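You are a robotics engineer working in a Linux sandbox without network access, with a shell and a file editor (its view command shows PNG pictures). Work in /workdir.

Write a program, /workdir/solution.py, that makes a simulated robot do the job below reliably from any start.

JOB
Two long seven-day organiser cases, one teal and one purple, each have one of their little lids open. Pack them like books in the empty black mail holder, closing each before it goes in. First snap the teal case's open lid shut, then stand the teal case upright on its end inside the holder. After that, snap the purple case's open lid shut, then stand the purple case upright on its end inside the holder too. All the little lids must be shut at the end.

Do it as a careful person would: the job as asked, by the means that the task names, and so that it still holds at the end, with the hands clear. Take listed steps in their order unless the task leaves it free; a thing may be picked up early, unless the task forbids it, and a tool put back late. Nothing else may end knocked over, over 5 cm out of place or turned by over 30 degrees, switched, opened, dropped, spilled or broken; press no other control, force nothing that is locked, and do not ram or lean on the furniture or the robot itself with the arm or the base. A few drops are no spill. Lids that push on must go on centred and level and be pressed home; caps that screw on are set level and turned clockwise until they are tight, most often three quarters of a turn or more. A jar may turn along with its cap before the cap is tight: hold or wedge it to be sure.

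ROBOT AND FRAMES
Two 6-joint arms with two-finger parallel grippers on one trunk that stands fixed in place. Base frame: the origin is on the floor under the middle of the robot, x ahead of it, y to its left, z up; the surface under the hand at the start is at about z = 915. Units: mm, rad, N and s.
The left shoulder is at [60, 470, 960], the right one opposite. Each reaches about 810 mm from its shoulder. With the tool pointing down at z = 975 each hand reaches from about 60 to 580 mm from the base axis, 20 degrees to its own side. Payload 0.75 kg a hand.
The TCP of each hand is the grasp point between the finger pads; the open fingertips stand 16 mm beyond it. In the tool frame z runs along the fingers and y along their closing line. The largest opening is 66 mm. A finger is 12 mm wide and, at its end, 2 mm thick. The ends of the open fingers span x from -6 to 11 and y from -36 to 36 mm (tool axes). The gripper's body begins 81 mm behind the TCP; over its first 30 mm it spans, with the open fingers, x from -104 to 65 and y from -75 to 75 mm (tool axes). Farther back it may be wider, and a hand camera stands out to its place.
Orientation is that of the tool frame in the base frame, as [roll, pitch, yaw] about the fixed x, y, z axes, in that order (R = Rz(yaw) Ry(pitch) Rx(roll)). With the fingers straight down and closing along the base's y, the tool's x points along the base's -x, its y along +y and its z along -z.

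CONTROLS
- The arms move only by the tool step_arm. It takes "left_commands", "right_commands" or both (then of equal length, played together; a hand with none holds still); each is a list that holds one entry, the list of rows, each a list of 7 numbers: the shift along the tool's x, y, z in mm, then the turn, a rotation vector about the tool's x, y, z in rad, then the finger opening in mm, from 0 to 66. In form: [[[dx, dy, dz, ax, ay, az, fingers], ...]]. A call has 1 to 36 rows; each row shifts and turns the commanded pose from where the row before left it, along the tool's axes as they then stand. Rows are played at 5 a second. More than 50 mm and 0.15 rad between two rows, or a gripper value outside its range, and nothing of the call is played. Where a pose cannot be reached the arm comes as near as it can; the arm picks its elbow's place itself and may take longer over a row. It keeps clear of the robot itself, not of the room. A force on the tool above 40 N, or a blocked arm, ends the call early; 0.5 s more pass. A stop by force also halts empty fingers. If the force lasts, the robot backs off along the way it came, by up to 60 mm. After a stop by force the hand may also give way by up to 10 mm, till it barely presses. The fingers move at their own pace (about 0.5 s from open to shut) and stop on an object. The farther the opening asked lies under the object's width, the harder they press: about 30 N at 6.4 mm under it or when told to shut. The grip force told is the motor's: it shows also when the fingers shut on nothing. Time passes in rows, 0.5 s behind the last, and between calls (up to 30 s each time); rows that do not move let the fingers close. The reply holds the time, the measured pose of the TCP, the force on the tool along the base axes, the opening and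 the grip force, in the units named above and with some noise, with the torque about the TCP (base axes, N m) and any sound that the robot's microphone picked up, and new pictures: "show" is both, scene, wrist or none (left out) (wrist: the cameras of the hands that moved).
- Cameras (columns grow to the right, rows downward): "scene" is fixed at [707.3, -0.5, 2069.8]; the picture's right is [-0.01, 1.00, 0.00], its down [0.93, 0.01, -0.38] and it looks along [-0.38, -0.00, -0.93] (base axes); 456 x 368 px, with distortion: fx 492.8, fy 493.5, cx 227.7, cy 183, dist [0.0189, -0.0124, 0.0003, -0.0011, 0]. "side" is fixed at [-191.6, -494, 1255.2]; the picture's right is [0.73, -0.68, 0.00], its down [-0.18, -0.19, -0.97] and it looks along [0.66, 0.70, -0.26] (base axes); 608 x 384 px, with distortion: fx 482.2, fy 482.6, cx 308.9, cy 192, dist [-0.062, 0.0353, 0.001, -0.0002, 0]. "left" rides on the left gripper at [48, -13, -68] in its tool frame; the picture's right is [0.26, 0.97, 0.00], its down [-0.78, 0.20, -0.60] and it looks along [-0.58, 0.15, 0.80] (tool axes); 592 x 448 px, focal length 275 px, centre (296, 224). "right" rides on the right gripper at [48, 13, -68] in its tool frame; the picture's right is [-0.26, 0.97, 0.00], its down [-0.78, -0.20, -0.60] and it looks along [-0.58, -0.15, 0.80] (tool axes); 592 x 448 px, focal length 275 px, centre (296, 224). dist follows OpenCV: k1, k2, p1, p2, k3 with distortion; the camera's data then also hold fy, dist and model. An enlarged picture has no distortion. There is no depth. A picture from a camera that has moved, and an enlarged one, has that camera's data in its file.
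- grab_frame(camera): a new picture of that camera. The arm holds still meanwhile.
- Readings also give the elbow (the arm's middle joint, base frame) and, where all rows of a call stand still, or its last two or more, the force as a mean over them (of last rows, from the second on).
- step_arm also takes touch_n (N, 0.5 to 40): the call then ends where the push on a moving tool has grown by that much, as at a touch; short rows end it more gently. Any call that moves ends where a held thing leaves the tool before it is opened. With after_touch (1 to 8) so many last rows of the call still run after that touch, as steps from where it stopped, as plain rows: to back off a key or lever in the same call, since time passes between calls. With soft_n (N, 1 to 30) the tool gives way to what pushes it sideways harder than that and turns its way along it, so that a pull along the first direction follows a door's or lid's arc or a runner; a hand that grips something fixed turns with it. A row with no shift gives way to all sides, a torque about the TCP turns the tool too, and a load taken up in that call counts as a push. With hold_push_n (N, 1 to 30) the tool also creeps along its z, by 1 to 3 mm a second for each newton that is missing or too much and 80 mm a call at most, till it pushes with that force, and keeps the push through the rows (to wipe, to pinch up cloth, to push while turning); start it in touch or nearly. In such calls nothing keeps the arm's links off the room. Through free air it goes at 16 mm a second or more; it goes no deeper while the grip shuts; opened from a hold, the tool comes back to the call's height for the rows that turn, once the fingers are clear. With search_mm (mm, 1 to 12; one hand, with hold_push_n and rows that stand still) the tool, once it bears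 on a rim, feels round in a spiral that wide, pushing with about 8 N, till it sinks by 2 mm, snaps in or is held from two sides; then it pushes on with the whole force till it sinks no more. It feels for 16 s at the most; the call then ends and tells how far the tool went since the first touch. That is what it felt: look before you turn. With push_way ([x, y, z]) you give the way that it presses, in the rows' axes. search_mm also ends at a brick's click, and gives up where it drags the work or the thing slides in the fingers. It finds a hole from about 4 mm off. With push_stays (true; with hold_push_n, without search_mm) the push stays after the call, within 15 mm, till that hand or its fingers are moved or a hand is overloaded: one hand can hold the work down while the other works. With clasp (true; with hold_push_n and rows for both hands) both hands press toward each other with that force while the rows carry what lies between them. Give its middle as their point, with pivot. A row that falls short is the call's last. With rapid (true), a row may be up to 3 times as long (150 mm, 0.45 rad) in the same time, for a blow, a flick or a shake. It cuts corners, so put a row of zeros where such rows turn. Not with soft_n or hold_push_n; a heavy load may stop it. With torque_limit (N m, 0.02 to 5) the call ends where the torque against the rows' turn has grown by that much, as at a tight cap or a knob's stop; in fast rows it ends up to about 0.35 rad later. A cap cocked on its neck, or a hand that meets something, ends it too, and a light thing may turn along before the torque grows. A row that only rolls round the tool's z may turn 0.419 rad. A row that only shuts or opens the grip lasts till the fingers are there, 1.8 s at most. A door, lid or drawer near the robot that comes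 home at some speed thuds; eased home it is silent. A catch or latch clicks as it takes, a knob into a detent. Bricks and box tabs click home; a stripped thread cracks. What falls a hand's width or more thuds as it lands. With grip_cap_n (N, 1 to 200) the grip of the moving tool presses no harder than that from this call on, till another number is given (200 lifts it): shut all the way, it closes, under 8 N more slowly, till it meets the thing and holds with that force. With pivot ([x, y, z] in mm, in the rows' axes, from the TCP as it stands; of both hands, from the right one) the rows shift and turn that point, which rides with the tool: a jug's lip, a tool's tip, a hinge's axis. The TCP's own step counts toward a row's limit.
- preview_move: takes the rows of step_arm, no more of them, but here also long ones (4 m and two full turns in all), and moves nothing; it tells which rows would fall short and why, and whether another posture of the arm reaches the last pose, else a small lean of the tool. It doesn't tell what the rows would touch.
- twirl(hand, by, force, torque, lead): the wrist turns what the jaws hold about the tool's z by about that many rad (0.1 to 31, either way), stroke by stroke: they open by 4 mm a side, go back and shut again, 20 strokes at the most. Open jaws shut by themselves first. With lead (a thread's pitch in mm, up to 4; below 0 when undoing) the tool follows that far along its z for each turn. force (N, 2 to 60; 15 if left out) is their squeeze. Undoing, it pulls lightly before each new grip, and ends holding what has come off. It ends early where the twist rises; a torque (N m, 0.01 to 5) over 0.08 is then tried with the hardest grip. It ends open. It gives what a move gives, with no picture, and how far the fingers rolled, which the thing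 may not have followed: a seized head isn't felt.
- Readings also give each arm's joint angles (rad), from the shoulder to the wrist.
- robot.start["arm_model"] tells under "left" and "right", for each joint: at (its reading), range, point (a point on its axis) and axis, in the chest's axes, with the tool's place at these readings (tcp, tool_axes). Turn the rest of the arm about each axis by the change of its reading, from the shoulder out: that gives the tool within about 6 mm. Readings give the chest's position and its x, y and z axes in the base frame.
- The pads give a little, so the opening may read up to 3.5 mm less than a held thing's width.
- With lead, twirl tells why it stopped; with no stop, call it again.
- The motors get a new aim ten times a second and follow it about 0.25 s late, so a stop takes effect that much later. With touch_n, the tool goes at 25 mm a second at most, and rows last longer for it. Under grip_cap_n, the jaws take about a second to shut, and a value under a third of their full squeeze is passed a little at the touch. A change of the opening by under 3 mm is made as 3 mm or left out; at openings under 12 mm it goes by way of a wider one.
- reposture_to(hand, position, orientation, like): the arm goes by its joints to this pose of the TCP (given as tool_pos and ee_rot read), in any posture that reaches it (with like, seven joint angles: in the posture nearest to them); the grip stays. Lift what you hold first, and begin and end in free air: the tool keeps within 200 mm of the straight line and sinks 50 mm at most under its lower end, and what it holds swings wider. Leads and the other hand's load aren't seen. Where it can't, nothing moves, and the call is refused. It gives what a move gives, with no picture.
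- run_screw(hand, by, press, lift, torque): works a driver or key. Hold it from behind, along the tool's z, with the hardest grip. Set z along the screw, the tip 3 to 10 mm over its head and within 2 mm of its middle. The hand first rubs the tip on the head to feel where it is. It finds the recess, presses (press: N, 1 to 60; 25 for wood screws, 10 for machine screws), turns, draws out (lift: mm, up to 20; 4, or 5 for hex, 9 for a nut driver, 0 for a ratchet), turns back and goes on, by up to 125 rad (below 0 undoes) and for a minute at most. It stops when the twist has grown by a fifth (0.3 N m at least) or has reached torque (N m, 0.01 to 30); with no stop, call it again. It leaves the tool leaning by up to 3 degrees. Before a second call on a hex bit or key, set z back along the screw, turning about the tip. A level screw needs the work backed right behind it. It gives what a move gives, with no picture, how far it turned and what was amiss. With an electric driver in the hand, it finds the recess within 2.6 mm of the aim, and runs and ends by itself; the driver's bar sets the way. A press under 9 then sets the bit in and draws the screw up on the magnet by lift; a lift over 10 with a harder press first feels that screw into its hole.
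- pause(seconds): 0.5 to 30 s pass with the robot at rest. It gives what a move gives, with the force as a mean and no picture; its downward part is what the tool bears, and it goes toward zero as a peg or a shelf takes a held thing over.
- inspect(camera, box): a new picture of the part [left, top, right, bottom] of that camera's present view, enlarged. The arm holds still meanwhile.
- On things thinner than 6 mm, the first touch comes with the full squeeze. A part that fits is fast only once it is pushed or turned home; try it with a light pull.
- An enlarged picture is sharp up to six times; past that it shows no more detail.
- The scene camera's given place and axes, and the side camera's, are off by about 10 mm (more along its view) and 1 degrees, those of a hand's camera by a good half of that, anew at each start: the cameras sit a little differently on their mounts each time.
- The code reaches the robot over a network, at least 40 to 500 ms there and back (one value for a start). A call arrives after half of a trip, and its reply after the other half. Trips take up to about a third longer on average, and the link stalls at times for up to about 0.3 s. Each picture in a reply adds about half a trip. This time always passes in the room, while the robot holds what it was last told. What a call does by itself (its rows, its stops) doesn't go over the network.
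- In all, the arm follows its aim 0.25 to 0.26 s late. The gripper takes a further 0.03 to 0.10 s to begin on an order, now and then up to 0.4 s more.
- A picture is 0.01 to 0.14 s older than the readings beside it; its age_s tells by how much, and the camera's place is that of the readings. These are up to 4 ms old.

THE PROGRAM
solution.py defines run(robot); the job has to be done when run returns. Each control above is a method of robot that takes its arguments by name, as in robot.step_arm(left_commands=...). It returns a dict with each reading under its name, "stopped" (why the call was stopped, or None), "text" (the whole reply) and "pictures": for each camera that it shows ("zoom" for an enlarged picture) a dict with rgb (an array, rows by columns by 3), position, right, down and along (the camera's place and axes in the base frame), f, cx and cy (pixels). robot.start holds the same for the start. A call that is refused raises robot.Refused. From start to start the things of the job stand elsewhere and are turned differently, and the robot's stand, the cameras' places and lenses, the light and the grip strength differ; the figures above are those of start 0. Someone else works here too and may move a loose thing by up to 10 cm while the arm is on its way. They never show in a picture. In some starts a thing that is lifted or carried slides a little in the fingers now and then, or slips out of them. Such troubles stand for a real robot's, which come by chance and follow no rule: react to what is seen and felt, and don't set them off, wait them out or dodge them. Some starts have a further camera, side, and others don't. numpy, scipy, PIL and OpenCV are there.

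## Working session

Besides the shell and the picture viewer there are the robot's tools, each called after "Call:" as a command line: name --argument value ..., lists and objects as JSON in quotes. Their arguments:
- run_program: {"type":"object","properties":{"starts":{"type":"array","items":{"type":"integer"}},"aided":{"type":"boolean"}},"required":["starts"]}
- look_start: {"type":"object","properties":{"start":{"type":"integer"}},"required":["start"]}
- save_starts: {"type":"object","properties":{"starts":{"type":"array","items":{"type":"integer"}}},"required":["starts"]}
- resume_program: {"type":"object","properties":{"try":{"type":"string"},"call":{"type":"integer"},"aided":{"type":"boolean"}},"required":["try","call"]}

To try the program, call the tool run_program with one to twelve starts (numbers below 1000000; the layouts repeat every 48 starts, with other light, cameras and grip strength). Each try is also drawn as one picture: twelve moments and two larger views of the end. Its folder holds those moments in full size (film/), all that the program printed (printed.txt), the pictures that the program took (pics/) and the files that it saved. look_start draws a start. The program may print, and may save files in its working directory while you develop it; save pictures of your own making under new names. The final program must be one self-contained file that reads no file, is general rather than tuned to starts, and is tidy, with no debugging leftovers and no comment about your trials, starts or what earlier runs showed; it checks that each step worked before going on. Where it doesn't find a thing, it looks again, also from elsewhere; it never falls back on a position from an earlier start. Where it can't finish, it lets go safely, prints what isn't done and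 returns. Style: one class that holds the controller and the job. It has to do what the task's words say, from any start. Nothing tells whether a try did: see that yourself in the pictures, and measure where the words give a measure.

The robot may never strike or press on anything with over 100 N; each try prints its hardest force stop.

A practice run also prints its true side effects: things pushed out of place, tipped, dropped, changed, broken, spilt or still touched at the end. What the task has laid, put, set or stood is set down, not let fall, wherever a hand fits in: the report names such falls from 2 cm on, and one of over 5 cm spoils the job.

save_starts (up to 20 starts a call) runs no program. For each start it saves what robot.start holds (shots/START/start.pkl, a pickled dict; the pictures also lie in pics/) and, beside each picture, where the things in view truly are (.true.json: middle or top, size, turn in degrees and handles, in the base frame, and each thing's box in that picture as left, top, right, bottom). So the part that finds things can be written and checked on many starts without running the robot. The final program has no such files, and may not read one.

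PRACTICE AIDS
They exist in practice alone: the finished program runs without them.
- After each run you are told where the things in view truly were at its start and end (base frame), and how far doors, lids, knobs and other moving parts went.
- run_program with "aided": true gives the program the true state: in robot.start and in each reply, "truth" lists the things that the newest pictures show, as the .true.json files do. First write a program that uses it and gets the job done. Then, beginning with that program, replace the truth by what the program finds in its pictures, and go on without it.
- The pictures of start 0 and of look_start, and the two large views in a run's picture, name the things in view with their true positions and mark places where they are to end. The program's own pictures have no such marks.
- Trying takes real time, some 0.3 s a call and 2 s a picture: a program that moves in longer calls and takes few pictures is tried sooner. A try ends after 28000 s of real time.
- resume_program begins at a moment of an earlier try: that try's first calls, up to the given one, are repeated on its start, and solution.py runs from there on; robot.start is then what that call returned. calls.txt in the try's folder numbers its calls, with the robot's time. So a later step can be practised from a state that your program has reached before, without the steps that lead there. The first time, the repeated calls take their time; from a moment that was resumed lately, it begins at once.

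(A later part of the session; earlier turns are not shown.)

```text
truly, at the start (base frame, mm): wednesday lid middle [305.0, 273.0, 971.0], turned to 70.0 degrees (shut 0.0, open 110.0); pill organiser middle [315.0, 266.0, 928.0], turned 55.0 degrees; mail holder top [216.0, 315.0, 919.0], turned 45.0 degrees; spare friday lid middle [396.0, 168.0, 971.0], turned to 70.0 degrees (shut 0.0, open 110.0); pill organiser middle [443.0, 218.0, 928.0], turned -144.0 degrees; mail holder middle [216.0, 315.0, 1040.0], turned 45.0 degrees; thursday lid middle [342.0, 289.0, 943.0], turned to -0.0 degrees (shut 0.0, open 110.0); tuesday lid middle [303.0, 233.0, 943.0], turned to -0.0 degrees (shut 0.0, open 110.0); friday lid middle [361.0, 317.0, 943.0], turned to -0.0 degrees (shut 0.0, open 110.0); monday lid middle [283.0, 206.0, 943.0], turned to -0.0 degrees (shut 0.0, open 110.0); saturday lid middle [381.0, 345.0, 943.0], turned to -0.0 degrees (shut 0.0, open 110.0); sunday lid middle [263.0, 178.0, 943.0], turned to -0.0 degrees (shut 0.0, open 110.0); spare saturday lid middle [356.0, 165.0, 943.0], turned to -0.0 degrees (shut 0.0, open 110.0); spare thursday lid middle [411.0, 205.0, 943.0], turned to -0.0 degrees (shut 0.0, open 110.0); spare wednesday lid middle [439.0, 225.0, 943.0], turned to -0.0 degrees (shut 0.0, open 110.0); spare tuesday lid middle [466.0, 245.0, 943.0], turned to -0.0 degrees (shut 0.0, open 110.0)
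truly, at the end (base frame, mm): wednesday lid middle [273.0, 342.0, 1038.0], turned to 0.0 degrees (shut 0.0, open 110.0); pill organiser middle [257.0, 347.0, 1038.0], turned -22.0 degrees; mail holder top [215.0, 314.0, 919.0], turned 45.0 degrees; spare friday lid middle [175.0, 253.0, 970.0], turned to 0.0 degrees (shut 0.0, open 110.0); pill organiser middle [182.0, 269.0, 1038.0], turned -34.0 degrees; spare monday lid middle [175.0, 253.0, 1106.0], turned to 0.0 degrees (shut 0.0, open 110.0); spare sunday lid middle [175.0, 253.0, 1140.0], turned to 0.0 degrees (shut 0.0, open 110.0); spare tuesday lid middle [175.0, 253.0, 1072.0], turned to 0.0 degrees (shut 0.0, open 110.0); spare wednesday lid middle [175.0, 253.0, 1038.0], turned to 0.0 degrees (shut 0.0, open 110.0); spare thursday lid middle [175.0, 253.0, 1004.0], turned to 0.0 degrees (shut 0.0, open 110.0); mail holder middle [215.0, 314.0, 1040.0], turned 45.0 degrees; spare saturday lid middle [175.0, 253.0, 936.0], turned to 0.0 degrees (shut 0.0, open 110.0); friday lid middle [273.0, 342.0, 1106.0], turned to 0.0 degrees (shut 0.0, open 110.0); saturday lid middle [273.0, 342.0, 1140.0], turned to 0.0 degrees (shut 0.0, open 110.0); thursday lid middle [273.0, 342.0, 1072.0], turned to 0.0 degrees (shut 0.0, open 110.0); tuesday lid middle [273.0, 342.0, 1004.0], turned to 0.0 degrees (shut 0.0, open 110.0)
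truly, parts that move: wednesday lid turns from 0 (shut) to 110 (open) degrees: 70 at the start, -0 to 70 on the way, 0 at the end; spare friday lid turns from 0 (shut) to 110 (open) degrees: 70 at the start, -0 to 70 on the way, 0 at the end; thursday lid turns from 0 (shut) to 110 (open) degrees: -0 at the start, -0 to -0 on the way, 0 at the end; tuesday lid turns from 0 (shut) to 110 (open) degrees: -0 at the start, -0 to -0 on the way, 0 at the end; friday lid turns from 0 (shut) to 110 (open) degrees: -0 at the start, -0 to -0 on the way, 0 at the end; monday lid turns from 0 (shut) to 110 (open) degrees: -0 at the start, -0 to -0 on the way, 0 at the end; saturday lid turns from 0 (shut) to 110 (open) degrees: -0 at the start, -0 to -0 on the way, 0 at the end; sunday lid turns from 0 (shut) to 110 (open) degrees: -0 at the start, -0 to -0 on the way, 0 at the end

start 488: the program ran to its end; ended at 449 s after 274 calls; force stops 1, the hardest at 40 N; side effects: none; picture: runs/023_start488/film.png
truly, at the start (base frame, mm): wednesday lid middle [312.0, 169.0, 971.0], turned to 70.0 degrees (shut 0.0, open 110.0); pill organiser middle [304.0, 178.0, 928.0], turned -138.0 degrees; mail holder top [216.0, 244.0, 919.0], turned 45.0 degrees; spare friday lid middle [321.0, 30.0, 971.0], turned to 70.0 degrees (shut 0.0, open 110.0); pill organiser middle [380.0, 67.0, 928.0], turned -158.0 degrees; supper plan note middle [456.0, 541.0, 1100.0], turned -45.0 degrees; leaf magnet middle [453.0, 538.0, 1213.0], turned -45.0 degrees; pizza magnet middle [592.0, 401.0, 1105.0], turned -45.0 degrees; lawn magnet middle [589.0, 405.0, 1025.0], turned -45.0 degrees; sunday lid middle [375.0, 252.0, 943.0], turned to -0.0 degrees (shut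 0.0, open 110.0); monday lid middle [349.0, 230.0, 943.0], turned to -0.0 degrees (shut 0.0, open 110.0); mail holder middle [216.0, 244.0, 1040.0], turned 45.0 degrees; tuesday lid middle [324.0, 207.0, 943.0], turned to -0.0 degrees (shut 0.0, open 110.0); bath salts jar middle [622.0, 247.0, 1010.0], turned -115.0 degrees; thursday lid middle [273.0, 162.0, 943.0], turned to -0.0 degrees (shut 0.0, open 110.0); friday lid middle [248.0, 139.0, 943.0], turned to -0.0 degrees (shut 0.0, open 110.0)
truly, at the end (base frame, mm): wednesday lid middle [261.0, 288.0, 1038.0], turned to 0.0 degrees (shut 0.0, open 110.0); pill organiser middle [266.0, 271.0, 1038.0], turned -42.0 degrees; mail holder top [216.0, 244.0, 919.0], turned 45.0 degrees; spare friday lid middle [182.0, 193.0, 1106.0], turned to 0.0 degrees (shut 0.0, open 110.0); pill organiser middle [169.0, 204.0, 1038.0], turned -59.0 degrees; spare saturday lid middle [182.0, 193.0, 1140.0], turned to 0.0 degrees (shut 0.0, open 110.0); spare thursday lid middle [182.0, 193.0, 1072.0], turned to 0.0 degrees (shut 0.0, open 110.0); spare wednesday lid middle [182.0, 193.0, 1038.0], turned to 0.0 degrees (shut 0.0, open 110.0); spare tuesday lid middle [182.0, 193.0, 1004.0], turned to 0.0 degrees (shut 0.0, open 110.0); mail holder middle [216.0, 244.0, 1040.0], turned 45.0 degrees; spare monday lid middle [182.0, 193.0, 970.0], turned to 0.0 degrees (shut 0.0, open 110.0); monday lid middle [261.0, 288.0, 1106.0], turned to 0.0 degrees (shut 0.0, open 110.0); sunday lid middle [261.0, 288.0, 1140.0], turned to 0.0 degrees (shut 0.0, open 110.0); tuesday lid middle [261.0, 288.0, 1072.0], turned to 0.0 degrees (shut 0.0, open 110.0); spare sunday lid middle [182.0, 193.0, 936.0], turned to 0.0 degrees (shut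 0.0, open 110.0); thursday lid middle [261.0, 288.0, 1004.0], turned to 0.0 degrees (shut 0.0, open 110.0)
truly, parts that move: wednesday lid turns from 0 (shut) to 110 (open) degrees: 70 at the start, -0 to 70 on the way, 0 at the end; spare friday lid turns from 0 (shut) to 110 (open) degrees: 70 at the start, -0 to 70 on the way, 0 at the end; sunday lid turns from 0 (shut) to 110 (open) degrees: -0 at the start, -0 to -0 on the way, 0 at the end; monday lid turns from 0 (shut) to 110 (open) degrees: -0 at the start, -0 to -0 on the way, 0 at the end; tuesday lid turns from 0 (shut) to 110 (open) degrees: -0 at the start, -0 to -0 on the way, 0 at the end; thursday lid turns from 0 (shut) to 110 (open) degrees: -0 at the start, -0 to -0 on the way, 0 at the end; friday lid turns from 0 (shut) to 110 (open) degrees: -0 at the start, -0 to -0 on the way, 0 at the end; saturday lid turns from 0 (shut) to 110 (open) degrees: -0 at the start, -0 to -0 on the way, 0 at the end

start 507: the program ran to its end; ended at 436 s after 288 calls; force stops 0; side effects: none; picture: runs/023_start507/film.png
truly, at the start (base frame, mm): wednesday lid middle [509.0, -90.0, 971.0], turned to 70.0 degrees (shut 0.0, open 110.0); pill organiser middle [511.0, -77.0, 928.0], turned 172.0 degrees; mail holder top [375.0, 20.0, 919.0], turned 0.0 degrees; spare friday lid middle [417.0, -259.0, 971.0], turned to 70.0 degrees (shut 0.0, open 110.0); pill organiser middle [468.0, -212.0, 928.0], turned -148.0 degrees; sun lotion tube middle [405.0, -365.0, 965.0], turned -155.0 degrees; hand cream tube middle [470.0, -345.0, 982.0], turned -165.0 degrees; spare saturday lid middle [377.0, -259.0, 943.0], turned to -0.0 degrees (shut 0.0, open 110.0); craft glue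 bottle middle [455.0, -450.0, 990.0], turned 180.0 degrees; spare thursday lid middle [435.0, -223.0, 943.0], turned to -0.0 degrees (shut 0.0, open 110.0); spare wednesday lid middle [464.0, -205.0, 943.0], turned to -0.0 degrees (shut 0.0, open 110.0); spare tuesday lid middle [492.0, -187.0, 943.0], turned to -0.0 degrees (shut 0.0, open 110.0); powder jar middle [605.0, -375.0, 982.0], turned -120.0 degrees; spare monday lid middle [521.0, -169.0, 943.0], turned to -0.0 degrees (shut 0.0, open 110.0); supplement bottle middle [580.0, -465.0, 970.0], turned 180.0 degrees; spare sunday lid middle [550.0, -151.0, 943.0], turned to -0.0 degrees (shut 0.0, open 110.0)
truly, at the end (base frame, mm): wednesday lid middle [438.0, 6.0, 1038.0], turned to 0.0 degrees (shut 0.0, open 110.0); pill organiser middle [432.0, 22.0, 1038.0], turned 89.0 degrees; mail holder top [375.0, 20.0, 919.0], turned 0.0 degrees; spare friday lid middle [345.0, 2.0, 1106.0], turned to 0.0 degrees (shut 0.0, open 110.0); pill organiser middle [336.0, 17.0, 1038.0], turned 88.0 degrees
truly, parts that move: wednesday lid turns from 0 (shut) to 110 (open) degrees: 70 at the start, -0 to 70.1 on the way, 0 at the end; spare friday lid turns from 0 (shut) to 110 (open) degrees: 70 at the start, -0 to 70.1 on the way, 0 at the end; spare saturday lid turns from 0 (shut) to 110 (open) degrees: -0 at the start, -0 to -0 on the way, 0 at the end; spare thursday lid turns from 0 (shut) to 110 (open) degrees: -0 at the start, -0 to -0 on the way, 0 at the end; spare wednesday lid turns from 0 (shut) to 110 (open) degrees: -0 at the start, -0 to -0 on the way, 0 at the end; spare tuesday lid turns from 0 (shut) to 110 (open) degrees: -0 at the start, -0 to -0 on the way, 0 at the end; spare monday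 lid turns from 0 (shut) to 110 (open) degrees: -0 at the start, -0 to -0 on the way, 0 at the end; spare sunday lid turns from 0 (shut) to 110 (open) degrees: -0 at the start, -0 to -0 on the way, 0 at the end

start 481: the program ran to its end; ended at 545 s after 317 calls; force stops 1, the hardest at 40 N; side effects: none; picture: runs/023_start481/film.png
truly, at the start (base frame, mm): wednesday lid middle [515.0, 84.0, 971.0], turned to 70.0 degrees (shut 0.0, open 110.0); pill organiser middle [508.0, 95.0, 928.0], turned -151.0 degrees; mail holder top [392.0, 138.0, 919.0], turned 45.0 degrees; spare friday lid middle [570.0, 22.0, 971.0], turned to 70.0 degrees (shut 0.0, open 110.0); pill organiser middle [555.0, -46.0, 928.0], turned 67.0 degrees; mail holder middle [392.0, 138.0, 1040.0], turned 45.0 degrees; saturday lid middle [415.0, 53.0, 943.0], turned to -0.0 degrees (shut 0.0, open 110.0); friday lid middle [445.0, 69.0, 943.0], turned to -0.0 degrees (shut 0.0, open 110.0); thursday lid middle [475.0, 86.0, 943.0], turned to -0.0 degrees (shut 0.0, open 110.0); spare sunday lid middle [523.0, -143.0, 943.0], turned to -0.0 degrees (shut 0.0, open 110.0); tuesday lid middle [534.0, 119.0, 943.0], turned to -0.0 degrees (shut 0.0, open 110.0); spare monday lid middle [536.0, -112.0, 943.0], turned to -0.0 degrees (shut 0.0, open 110.0); spare tuesday lid middle [549.0, -80.0, 943.0], turned to -0.0 degrees (shut 0.0, open 110.0); monday lid middle [564.0, 136.0, 943.0], turned to -0.0 degrees (shut 0.0, open 110.0); spare wednesday lid middle [563.0, -49.0, 943.0], turned to -0.0 degrees (shut 0.0, open 110.0); sunday lid middle [593.0, 152.0, 943.0], turned to -0.0 degrees (shut 0.0, open 110.0)
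truly, at the end (base frame, mm): wednesday lid middle [413.0, 147.0, 1038.0], turned to 0.0 degrees (shut 0.0, open 110.0); pill organiser middle [403.0, 162.0, 1038.0], turned 142.0 degrees; spare friday lid middle [373.0, 95.0, 970.0], turned to 0.0 degrees (shut 0.0, open 110.0); pill organiser middle [377.0, 112.0, 1038.0], turned -163.0 degrees; spare monday lid middle [373.0, 95.0, 1106.0], turned to 0.0 degrees (shut 0.0, open 110.0); spare sunday lid middle [373.0, 95.0, 1140.0], turned to 0.0 degrees (shut 0.0, open 110.0); spare tuesday lid middle [373.0, 95.0, 1072.0], turned to 0.0 degrees (shut 0.0, open 110.0); spare wednesday lid middle [373.0, 95.0, 1038.0], turned to 0.0 degrees (shut 0.0, open 110.0); spare thursday lid middle [373.0, 95.0, 1004.0], turned to 0.0 degrees (shut 0.0, open 110.0)
truly, parts that move: wednesday lid turns from 0 (shut) to 110 (open) degrees: 70 at the start, -0 to 70 on the way, 0 at the end; spare friday lid turns from 0 (shut) to 110 (open) degrees: 70 at the start, -0 to 70 on the way, 0 at the end; saturday lid turns from 0 (shut) to 110 (open) degrees: -0 at the start, -0 to -0 on the way, 0 at the end; friday lid turns from 0 (shut) to 110 (open) degrees: -0 at the start, -0 to -0 on the way, 0 at the end; thursday lid turns from 0 (shut) to 110 (open) degrees: -0 at the start, -0 to -0 on the way, 0 at the end; spare sunday lid turns from 0 (shut) to 110 (open) degrees: -0 at the start, -0 to -0 on the way, 0 at the end; tuesday lid turns from 0 (shut) to 110 (open) degrees: -0 at the start, -0 to -0 on the way, 0 at the end; spare monday lid turns from 0 (shut) to 110 (open) degrees: -0 at the start, -0 to -0 on the way, 0 at the end

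start 483: the program ran to its end; ended at 437 s after 261 calls; force stops 0; side effects: none; picture: runs/023_start483/film.png
truly, at the start (base frame, mm): wednesday lid middle [522.0, -87.0, 971.0], turned to 70.0 degrees (shut 0.0, open 110.0); pill organiser middle [523.0, -74.0, 928.0], turned 175.0 degrees; mail holder top [375.0, 20.0, 919.0], turned 0.0 degrees; spare friday lid middle [311.0, -250.0, 971.0], turned to 70.0 degrees (shut 0.0, open 110.0); pill organiser middle [376.0, -225.0, 928.0], turned -170.0 degrees; mail holder middle [375.0, 20.0, 1040.0], turned 0.0 degrees; spare saturday lid middle [274.0, -235.0, 943.0], turned to -0.0 degrees (shut 0.0, open 110.0); spare thursday lid middle [341.0, -223.0, 943.0], turned to -0.0 degrees (shut 0.0, open 110.0); spare wednesday lid middle [375.0, -217.0, 943.0], turned to -0.0 degrees (shut 0.0, open 110.0); sun lotion tube middle [405.0, -365.0, 965.0], turned -155.0 degrees; spare tuesday lid middle [408.0, -211.0, 943.0], turned to -0.0 degrees (shut 0.0, open 110.0); hand cream tube middle [470.0, -345.0, 982.0], turned -165.0 degrees; spare monday lid middle [441.0, -205.0, 943.0], turned to -0.0 degrees (shut 0.0, open 110.0); saturday lid middle [422.0, -57.0, 943.0], turned to -0.0 degrees (shut 0.0, open 110.0); spare sunday lid middle [475.0, -199.0, 943.0], turned to -0.0 degrees (shut 0.0, open 110.0); friday lid middle [456.0, -60.0, 943.0], turned to -0.0 degrees (shut 0.0, open 110.0)
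truly, at the end (base frame, mm): wednesday lid middle [347.0, -2.0, 1038.0], turned to 0.0 degrees (shut 0.0, open 110.0); pill organiser middle [338.0, 14.0, 1038.0], turned 88.0 degrees; mail holder top [375.0, 20.0, 919.0], turned 0.0 degrees; spare friday lid middle [429.0, 4.0, 970.0], turned to 0.0 degrees (shut 0.0, open 110.0); pill organiser middle [434.0, 21.0, 1038.0], turned -89.0 degrees; saturday lid middle [347.0, -2.0, 1140.0], turned to 0.0 degrees (shut 0.0, open 110.0); friday lid middle [347.0, -2.0, 1106.0], turned to 0.0 degrees (shut 0.0, open 110.0); thursday lid middle [347.0, -2.0, 1072.0], turned to 0.0 degrees (shut 0.0, open 110.0); tuesday lid middle [347.0, -2.0, 1004.0], turned to 0.0 degrees (shut 0.0, open 110.0)
truly, parts that move: wednesday lid turns from 0 (shut) to 110 (open) degrees: 70 at the start, -0 to 70 on the way, 0 at the end; spare friday lid turns from 0 (shut) to 110 (open) degrees: 70 at the start, -0 to 70 on the way, 0 at the end; spare saturday lid turns from 0 (shut) to 110 (open) degrees: -0 at the start, -0 to -0 on the way, 0 at the end; spare thursday lid turns from 0 (shut) to 110 (open) degrees: -0 at the start, -0 to -0 on the way, 0 at the end; spare wednesday lid turns from 0 (shut) to 110 (open) degrees: -0 at the start, -0 to -0 on the way, 0 at the end; spare tuesday lid turns from 0 (shut) to 110 (open) degrees: -0 at the start, -0 to -0 on the way, 0 at the end; spare monday lid turns from 0 (shut) to 110 (open) degrees: -0 at the start, -0 to -0 on the way, 0 at the end; saturday lid turns from 0 (shut) to 110 (open) degrees: -0 at the start, -0 to -0 on the way, 0 at the end

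start 484: the program ran to its end; ended at 337 s after 214 calls; force stops 0; side effects: none; picture: runs/023_start484/film.png
truly, at the start (base frame, mm): wednesday lid middle [397.0, 42.0, 971.0], turned to 70.0 degrees (shut 0.0, open 110.0); pill organiser middle [402.0, 31.0, 928.0], turned 24.0 degrees; mail holder top [425.0, 170.0, 919.0], turned 0.0 degrees; spare friday lid middle [382.0, -93.0, 971.0], turned to 70.0 degrees (shut 0.0, open 110.0); pill organiser middle [450.0, -80.0, 928.0], turned 180.0 degrees; spare saturday lid middle [348.0, -72.0, 943.0], turned to -0.0 degrees (shut 0.0, open 110.0); sunday lid middle [312.0, -19.0, 943.0], turned to -0.0 degrees (shut 0.0, open 110.0); monday lid middle [343.0, -5.0, 943.0], turned to -0.0 degrees (shut 0.0, open 110.0); mail holder middle [425.0, 170.0, 1040.0], turned 0.0 degrees; spare thursday lid middle [416.0, -72.0, 943.0], turned to -0.0 degrees (shut 0.0, open 110.0); tuesday lid middle [374.0, 9.0, 943.0], turned to -0.0 degrees (shut 0.0, open 110.0); spare wednesday lid middle [450.0, -72.0, 943.0], turned to -0.0 degrees (shut 0.0, open 110.0); sun lotion tube middle [455.0, -215.0, 965.0], turned -155.0 degrees; thursday lid middle [436.0, 37.0, 943.0], turned to -0.0 degrees (shut 0.0, open 110.0); spare tuesday lid middle [484.0, -72.0, 943.0], turned to -0.0 degrees (shut 0.0, open 110.0); friday lid middle [467.0, 51.0, 943.0], turned to -0.0 degrees (shut 0.0, open 110.0)
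truly, at the end (base frame, mm): wednesday lid middle [443.0, 146.0, 1038.0], turned to 0.0 degrees (shut 0.0, open 110.0); pill organiser middle [453.0, 160.0, 1038.0], turned -76.0 degrees; spare friday lid middle [369.0, 158.0, 1106.0], turned to 0.0 degrees (shut 0.0, open 110.0); pill organiser middle [364.0, 175.0, 1038.0], turned 100.0 degrees; spare saturday lid middle [369.0, 158.0, 1140.0], turned to -0.0 degrees (shut 0.0, open 110.0); spare thursday lid middle [369.0, 158.0, 1072.0], turned to 0.0 degrees (shut 0.0, open 110.0); spare wednesday lid middle [369.0, 158.0, 1038.0], turned to 0.0 degrees (shut 0.0, open 110.0); spare tuesday lid middle [369.0, 158.0, 1004.0], turned to 0.0 degrees (shut 0.0, open 110.0); spare monday lid middle [369.0, 158.0, 970.0], turned to 0.0 degrees (shut 0.0, open 110.0)
truly, parts that move: wednesday lid turns from 0 (shut) to 110 (open) degrees: 70 at the start, -0 to 70 on the way, 0 at the end; spare friday lid turns from 0 (shut) to 110 (open) degrees: 70 at the start, -0 to 70 on the way, 0 at the end; spare saturday lid turns from 0 (shut) to 110 (open) degrees: -0 at the start, -0 to -0 on the way, -0 at the end; sunday lid turns from 0 (shut) to 110 (open) degrees: -0 at the start, -0 to -0 on the way, 0 at the end; monday lid turns from 0 (shut) to 110 (open) degrees: -0 at the start, -0 to -0 on the way, 0 at the end; spare thursday lid turns from 0 (shut) to 110 (open) degrees: -0 at the start, -0 to -0 on the way, 0 at the end; tuesday lid turns from 0 (shut) to 110 (open) degrees: -0 at the start, -0 to -0 on the way, 0 at the end; spare wednesday lid turns from 0 (shut) to 110 (open) degrees: -0 at the start, -0 to -0 on the way, 0 at the end

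start 487: the program ran to its end; ended at 490 s after 297 calls; force stops 0; side effects: none; picture: runs/023_start487/film.png
truly, at the start (base frame, mm): wednesday lid middle [512.0, -22.0, 971.0], turned to 70.0 degrees (shut 0.0, open 110.0); pill organiser middle [514.0, -34.0, 928.0], turned 8.0 degrees; mail holder top [475.0, 120.0, 919.0], turned 0.0 degrees; spare friday lid middle [569.0, -107.0, 971.0], turned to 70.0 degrees (shut 0.0, open 110.0); pill organiser middle [501.0, -118.0, 928.0], turned -1.0 degrees; spare sunday lid middle [399.0, -124.0, 943.0], turned to -0.0 degrees (shut 0.0, open 110.0); spare monday lid middle [433.0, -125.0, 943.0], turned to -0.0 degrees (shut 0.0, open 110.0); sunday lid middle [414.0, -56.0, 943.0], turned to -0.0 degrees (shut 0.0, open 110.0); mail holder middle [475.0, 120.0, 1040.0], turned 0.0 degrees; spare tuesday lid middle [467.0, -125.0, 943.0], turned to -0.0 degrees (shut 0.0, open 110.0); monday lid middle [448.0, -52.0, 943.0], turned to -0.0 degrees (shut 0.0, open 110.0); spare wednesday lid middle [501.0, -126.0, 943.0], turned to -0.0 degrees (shut 0.0, open 110.0); sun lotion tube middle [505.0, -265.0, 965.0], turned -155.0 degrees; tuesday lid middle [481.0, -47.0, 943.0], turned to -0.0 degrees (shut 0.0, open 110.0); spare thursday lid middle [535.0, -127.0, 943.0], turned to -0.0 degrees (shut 0.0, open 110.0); hand cream tube middle [570.0, -245.0, 982.0], turned -165.0 degrees
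truly, at the end (base frame, mm): wednesday lid middle [494.0, 98.0, 1038.0], turned to 0.0 degrees (shut 0.0, open 110.0); pill organiser middle [504.0, 112.0, 1038.0], turned -72.0 degrees; mail holder top [475.0, 120.0, 919.0], turned 0.0 degrees; spare friday lid middle [404.0, 98.0, 970.0], turned to 0.0 degrees (shut 0.0, open 110.0); pill organiser middle [415.0, 112.0, 1038.0], turned -72.0 degrees
truly, parts that move: wednesday lid turns from 0 (shut) to 110 (open) degrees: 70 at the start, -0 to 70 on the way, 0 at the end; spare friday lid turns from 0 (shut) to 110 (open) degrees: 70 at the start, -0 to 70 on the way, 0 at the end; spare sunday lid turns from 0 (shut) to 110 (open) degrees: -0 at the start, -0 to -0 on the way, 0 at the end; spare monday lid turns from 0 (shut) to 110 (open) degrees: -0 at the start, -0 to -0 on the way, 0 at the end; sunday lid turns from 0 (shut) to 110 (open) degrees: -0 at the start, -0 to -0 on the way, 0 at the end; spare tuesday lid turns from 0 (shut) to 110 (open) degrees: -0 at the start, -0 to -0 on the way, 0 at the end; monday lid turns from 0 (shut) to 110 (open) degrees: -0 at the start, -0 to -0 on the way, 0 at the end; spare wednesday lid turns from 0 (shut) to 110 (open) degrees: -0 at the start, -0 to -0 on the way, 0 at the end

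start 495: the program ran to its end; ended at 387 s after 266 calls; force stops 0; side effects: none; picture: runs/023_start495/film.png
truly, at the start (base frame, mm): wednesday lid middle [359.0, -35.0, 971.0], turned to 70.0 degrees (shut 0.0, open 110.0); pill organiser middle [358.0, -48.0, 928.0], turned -3.0 degrees; mail holder top [325.0, 70.0, 919.0], turned 0.0 degrees; spare friday lid middle [251.0, -165.0, 971.0], turned to 70.0 degrees (shut 0.0, open 110.0); pill organiser middle [320.0, -172.0, 928.0], turned 164.0 degrees; sun lotion tube middle [355.0, -315.0, 965.0], turned -155.0 degrees; hand cream tube middle [420.0, -295.0, 982.0], turned -165.0 degrees; spare tuesday lid middle [355.0, -174.0, 943.0], turned to -0.0 degrees (shut 0.0, open 110.0); spare wednesday lid middle [322.0, -164.0, 943.0], turned to -0.0 degrees (shut 0.0, open 110.0); spare monday lid middle [388.0, -183.0, 943.0], turned to -0.0 degrees (shut 0.0, open 110.0); spare thursday lid middle [290.0, -155.0, 943.0], turned to -0.0 degrees (shut 0.0, open 110.0); spare sunday lid middle [420.0, -193.0, 943.0], turned to -0.0 degrees (shut 0.0, open 110.0); craft glue bottle middle [405.0, -400.0, 990.0], turned -180.0 degrees; spare saturday lid middle [224.0, -136.0, 943.0], turned to -0.0 degrees (shut 0.0, open 110.0); powder jar middle [555.0, -325.0, 982.0], turned -120.0 degrees; tuesday lid middle [324.0, -55.0, 943.0], turned to -0.0 degrees (shut 0.0, open 110.0)
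truly, at the end (base frame, mm): wednesday lid middle [297.0, 53.0, 1038.0], turned to 0.0 degrees (shut 0.0, open 110.0); pill organiser middle [289.0, 68.0, 1038.0], turned 87.0 degrees; mail holder top [325.0, 70.0, 919.0], turned 0.0 degrees; spare friday lid middle [389.0, 49.0, 1106.0], turned to 0.0 degrees (shut 0.0, open 110.0); pill organiser middle [378.0, 62.0, 1038.0], turned 87.0 degrees; friday lid middle [297.0, 53.0, 1106.0], turned to 0.0 degrees (shut 0.0, open 110.0); saturday lid middle [297.0, 53.0, 1140.0], turned to 0.0 degrees (shut 0.0, open 110.0); thursday lid middle [297.0, 53.0, 1072.0], turned to 0.0 degrees (shut 0.0, open 110.0); sun lotion tube middle [355.0, -315.0, 965.0], turned -155.0 degrees; tuesday lid middle [297.0, 53.0, 1004.0], turned to 0.0 degrees (shut 0.0, open 110.0)
truly, parts that move: wednesday lid turns from 0 (shut) to 110 (open) degrees: 70 at the start, -0 to 70.4 on the way, 0 at the end; spare friday lid turns from 0 (shut) to 110 (open) degrees: 70 at the start, -0 to 70 on the way, 0 at the end; spare tuesday lid turns from 0 (shut) to 110 (open) degrees: -0 at the start, -0 to -0 on the way, 0 at the end; spare wednesday lid turns from 0 (shut) to 110 (open) degrees: -0 at the start, -0 to -0 on the way, 0 at the end; spare monday lid turns from 0 (shut) to 110 (open) degrees: -0 at the start, -0 to -0 on the way, 0 at the end; spare thursday lid turns from 0 (shut) to 110 (open) degrees: -0 at the start, -0 to -0 on the way, 0 at the end; spare sunday lid turns from 0 (shut) to 110 (open) degrees: -0 at the start, -0 to -0 on the way, 0 at the end; spare saturday lid turns from 0 (shut) to 110 (open) degrees: -0 at the start, -0 to -0 on the way, 0 at the end

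start 509: the program ran to its end; ended at 351 s after 240 calls; force stops 0; side effects: none; picture: runs/023_start509/film.png
truly, at the start (base frame, mm): wednesday lid middle [315.0, -198.0, 971.0], turned to 70.0 degrees (shut 0.0, open 110.0); pill organiser middle [314.0, -210.0, 928.0], turned -4.0 degrees; mail holder top [325.0, -30.0, 919.0], turned 0.0 degrees; spare friday lid middle [282.0, -293.0, 971.0], turned to 70.0 degrees (shut 0.0, open 110.0); pill organiser middle [350.0, -280.0, 928.0], turned 180.0 degrees; craft glue bottle middle [405.0, -500.0, 990.0], turned 180.0 degrees; hand cream tube middle [420.0, -395.0, 982.0], turned -165.0 degrees; sun lotion tube middle [355.0, -415.0, 965.0], turned -155.0 degrees; supplement bottle middle [530.0, -515.0, 970.0], turned 180.0 degrees; powder jar middle [555.0, -425.0, 982.0], turned -120.0 degrees; spare tuesday lid middle [384.0, -272.0, 943.0], turned to -0.0 degrees (shut 0.0, open 110.0); spare wednesday lid middle [350.0, -272.0, 943.0], turned to -0.0 degrees (shut 0.0, open 110.0); spare monday lid middle [418.0, -272.0, 943.0], turned to -0.0 degrees (shut 0.0, open 110.0); spare thursday lid middle [316.0, -272.0, 943.0], turned to -0.0 degrees (shut 0.0, open 110.0); spare sunday lid middle [452.0, -272.0, 943.0], turned to -0.0 degrees (shut 0.0, open 110.0); spare saturday lid middle [248.0, -272.0, 943.0], turned to -0.0 degrees (shut 0.0, open 110.0)
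truly, at the end (base frame, mm): wednesday lid middle [285.0, -54.0, 1038.0], turned to 0.0 degrees (shut 0.0, open 110.0); pill organiser middle [293.0, -38.0, 1038.0], turned -88.0 degrees; spare friday lid middle [385.0, -48.0, 1106.0], turned to 0.0 degrees (shut 0.0, open 110.0); pill organiser middle [377.0, -33.0, 1038.0], turned 88.0 degrees; sunday lid middle [285.0, -54.0, 1140.0], turned to 0.0 degrees (shut 0.0, open 110.0); monday lid middle [285.0, -54.0, 1106.0], turned to 0.0 degrees (shut 0.0, open 110.0); tuesday lid middle [285.0, -54.0, 1072.0], turned to 0.0 degrees (shut 0.0, open 110.0); thursday lid middle [285.0, -54.0, 1004.0], turned to 0.0 degrees (shut 0.0, open 110.0); friday lid middle [285.0, -54.0, 970.0], turned to 0.0 degrees (shut 0.0, open 110.0); saturday lid middle [285.0, -54.0, 936.0], turned to 0.0 degrees (shut 0.0, open 110.0); mail holder middle [325.0, -30.0, 1040.0], turned 0.0 degrees; spare saturday lid middle [385.0, -48.0, 1140.0], turned to 0.0 degrees (shut 0.0, open 110.0); spare thursday lid middle [385.0, -48.0, 1072.0], turned to 0.0 degrees (shut 0.0, open 110.0); spare wednesday lid middle [385.0, -48.0, 1038.0], turned to 0.0 degrees (shut 0.0, open 110.0); spare tuesday lid middle [385.0, -48.0, 1004.0], turned to 0.0 degrees (shut 0.0, open 110.0)
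truly, parts that move: wednesday lid turns from 0 (shut) to 110 (open) degrees: 70 at the start, -0 to 70 on the way, 0 at the end; spare friday lid turns from 0 (shut) to 110 (open) degrees: 70 at the start, -0 to 70 on the way, 0 at the end; spare tuesday lid turns from 0 (shut) to 110 (open) degrees: -0 at the start, -0 to -0 on the way, 0 at the end; spare wednesday lid turns from 0 (shut) to 110 (open) degrees: -0 at the start, -0 to -0 on the way, 0 at the end; spare monday lid turns from 0 (shut) to 110 (open) degrees: -0 at the start, -0 to -0 on the way, 0 at the end; spare thursday lid turns from 0 (shut) to 110 (open) degrees: -0 at the start, -0 to -0 on the way, 0 at the end; spare sunday lid turns from 0 (shut) to 110 (open) degrees: -0 at the start, -0 to -0 on the way, 0 at the end; spare saturday lid turns from 0 (shut) to 110 (open) degrees: -0 at the start, -0 to -0 on the way, 0 at the end
```

```bash
cd /workdir; for s in 490 491 496 520 488 481; do echo "=== $s"; grep -E "PRINT|^(turn_up|shut_lid|take|drag|stand|lay_down|put_back|seek)|! .*stopped|MISTAKEN|SLID|ZIGZAG" runs/023_start$s/trace.txt | sed -E 's/ t=[0-9]+//; s/\(the readings.*//; s/the commanded pose.*//; s/the force on the tool passed its limit//; s/ +/ /g' | cut -c1-80 | tr '\n' '|' | cut -c1-1300; echo; done; tail -qn1 runs/023_*/trace.txt | cut -c1-22 | tr '\n' ';'
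```

```text
=== 490
drag teal #14|shut_lid teal #45|take teal #73| ! 92 [] stopped in row 7 (left hand): the held thing left the tool; |PRINT setback: the teal case has slipped out of the fingers|take teal #103|lay_down #124|take teal #153|stand #171|shut_lid purple #228|take purple #258|stand #281|

=== 491
shut_lid teal #16|take teal #46|lay_down #61|take teal #89|stand #108|PRINT setback: the teal case can't go in as it is held|stand #141|drag purple #187|shut_lid purple #216|take purple #248|stand #276|

=== 496
shut_lid teal #14|take teal #41|lay_down #56|take teal #94|lay_down #122|take teal #140|stand #159|PRINT setback: the right hand is held up|stand #184|PRINT setback: the teal case can't go in as it is held|lay_down #220|take teal #259| ! 277 [] stopped in row 9 (left hand): the held thing left the tool; |PRINT setback: the teal case has slipped out of the fingers|take teal #285|lay_down #302|lay_down #309|take teal #339|stand #361|shut_lid purple #438|take purple #467|lay_down #491|take purple #517|stand #540|

=== 520
shut_lid teal #13|take teal #44|lay_down #62|take teal #91|stand #109|shut_lid purple #182|take purple #208|lay_down #224|take purple #256|stand #287| ! 294 [] stopped in row 4 (right hand): at 40 N | ZIGZAG| ! 297 [] stopped in row 4 (right hand): at 40 N | ZIGZAG| ! 302 [] stopped in row 3 (right hand): at 40 N | ZIGZAG| ! 307 [] stopped in row 2 (right hand): at 40 N | ZIGZAG|

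=== 488
shut_lid teal #14|take teal #44|lay_down #63|take teal #94|stand #112|shut_lid purple #178| ! 201 ['heard'] stopped in row 8 (right hand): at 40 N |take purple #207|stand #221|

=== 481
drag teal #10|shut_lid teal #44| ! 68 ['heard'] stopped in row 8 (right hand): at 40 N |take teal #74|lay_down #92|take teal #114|stand #133|shut_lid purple #196|take purple #229|stand #249| SLID #274|

end #317 real 1811s {';end #261 real 1488s {';end #214 real 1078s {';end #297 real 1560s {';end #274 real 1452s {';end #334 real 2084s {';end #332 real 2281s {';end #266 real 1349s {';end #606 real 3111s {';end #288 real 1547s {';end #240 real 1167s {';end #367 real 1898s {';
```

View /workdir/runs/023_start481/film.png

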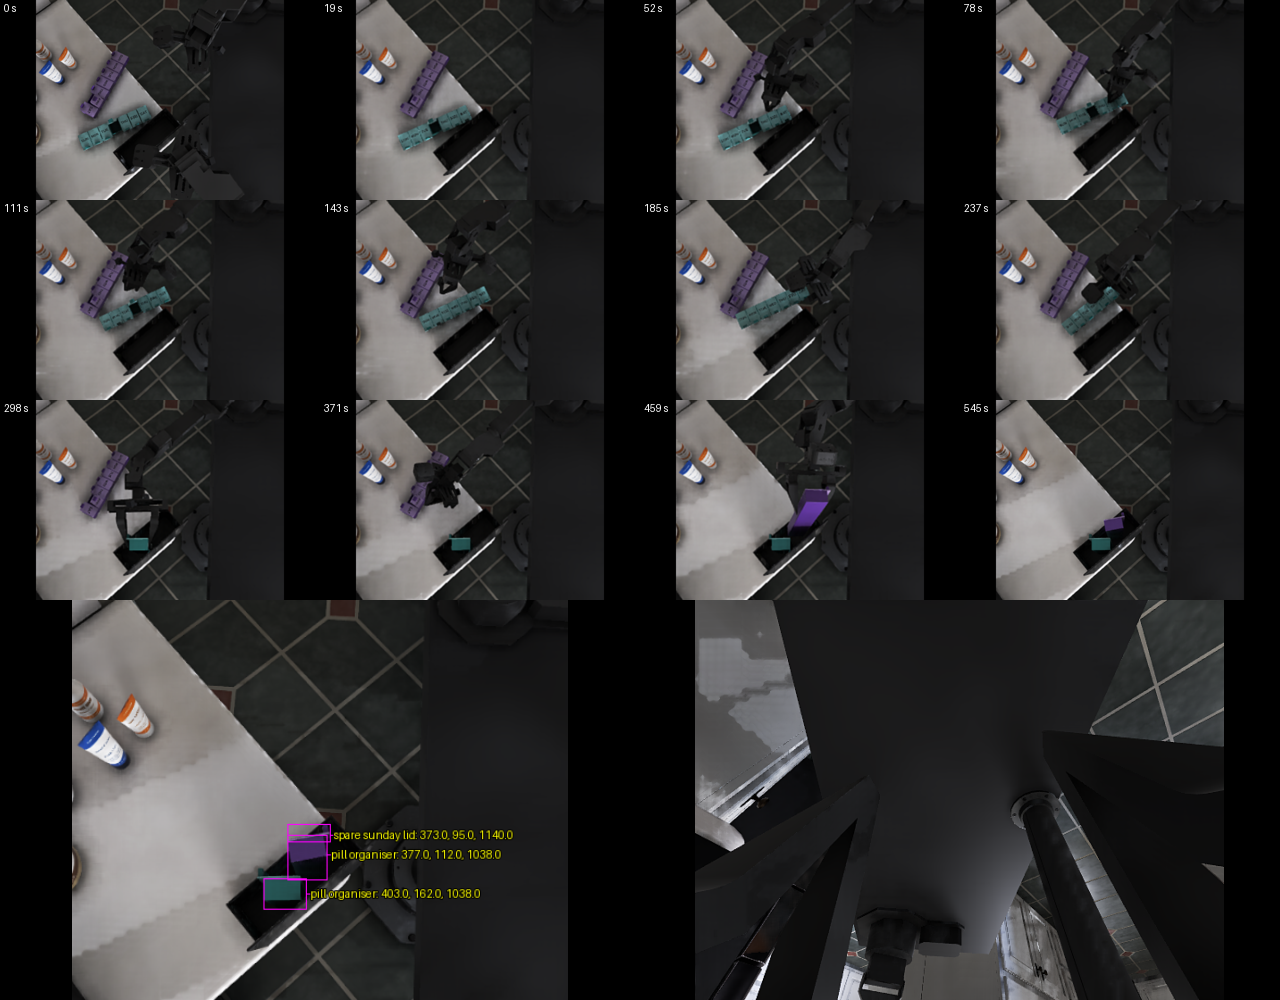

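```bash
cd /workdir && cat src/mk.sh && diff -r src /tmp/src_v21 | head; src/mk.sh && wc solution.py && awk 'length>120' solution.py | head && grep -n -i -E "trace|debug|truth|open\(|pickle|start [0-9]|trial|earlier run" solution.py | head -20
```

```text
#!/bin/bash
# mk.sh [trace]
cd /workdir; cat src/geometry.py src/vision.py src/planning.py src/job.py > solution.py
for x in "$@"; do cat dev/$x.py >> solution.py; done
python -c "compile(open('solution.py').read(),'s','exec')"
  2095  13673 105074 solution.py
733:    trial = Record(pose={**belief.pose, sights[0].name: T})
734:    return sum(rough_fit(sight, inv(chained(belief, sight.eye)) @ chained(trial, sight.thing)) for sight in sights)
```

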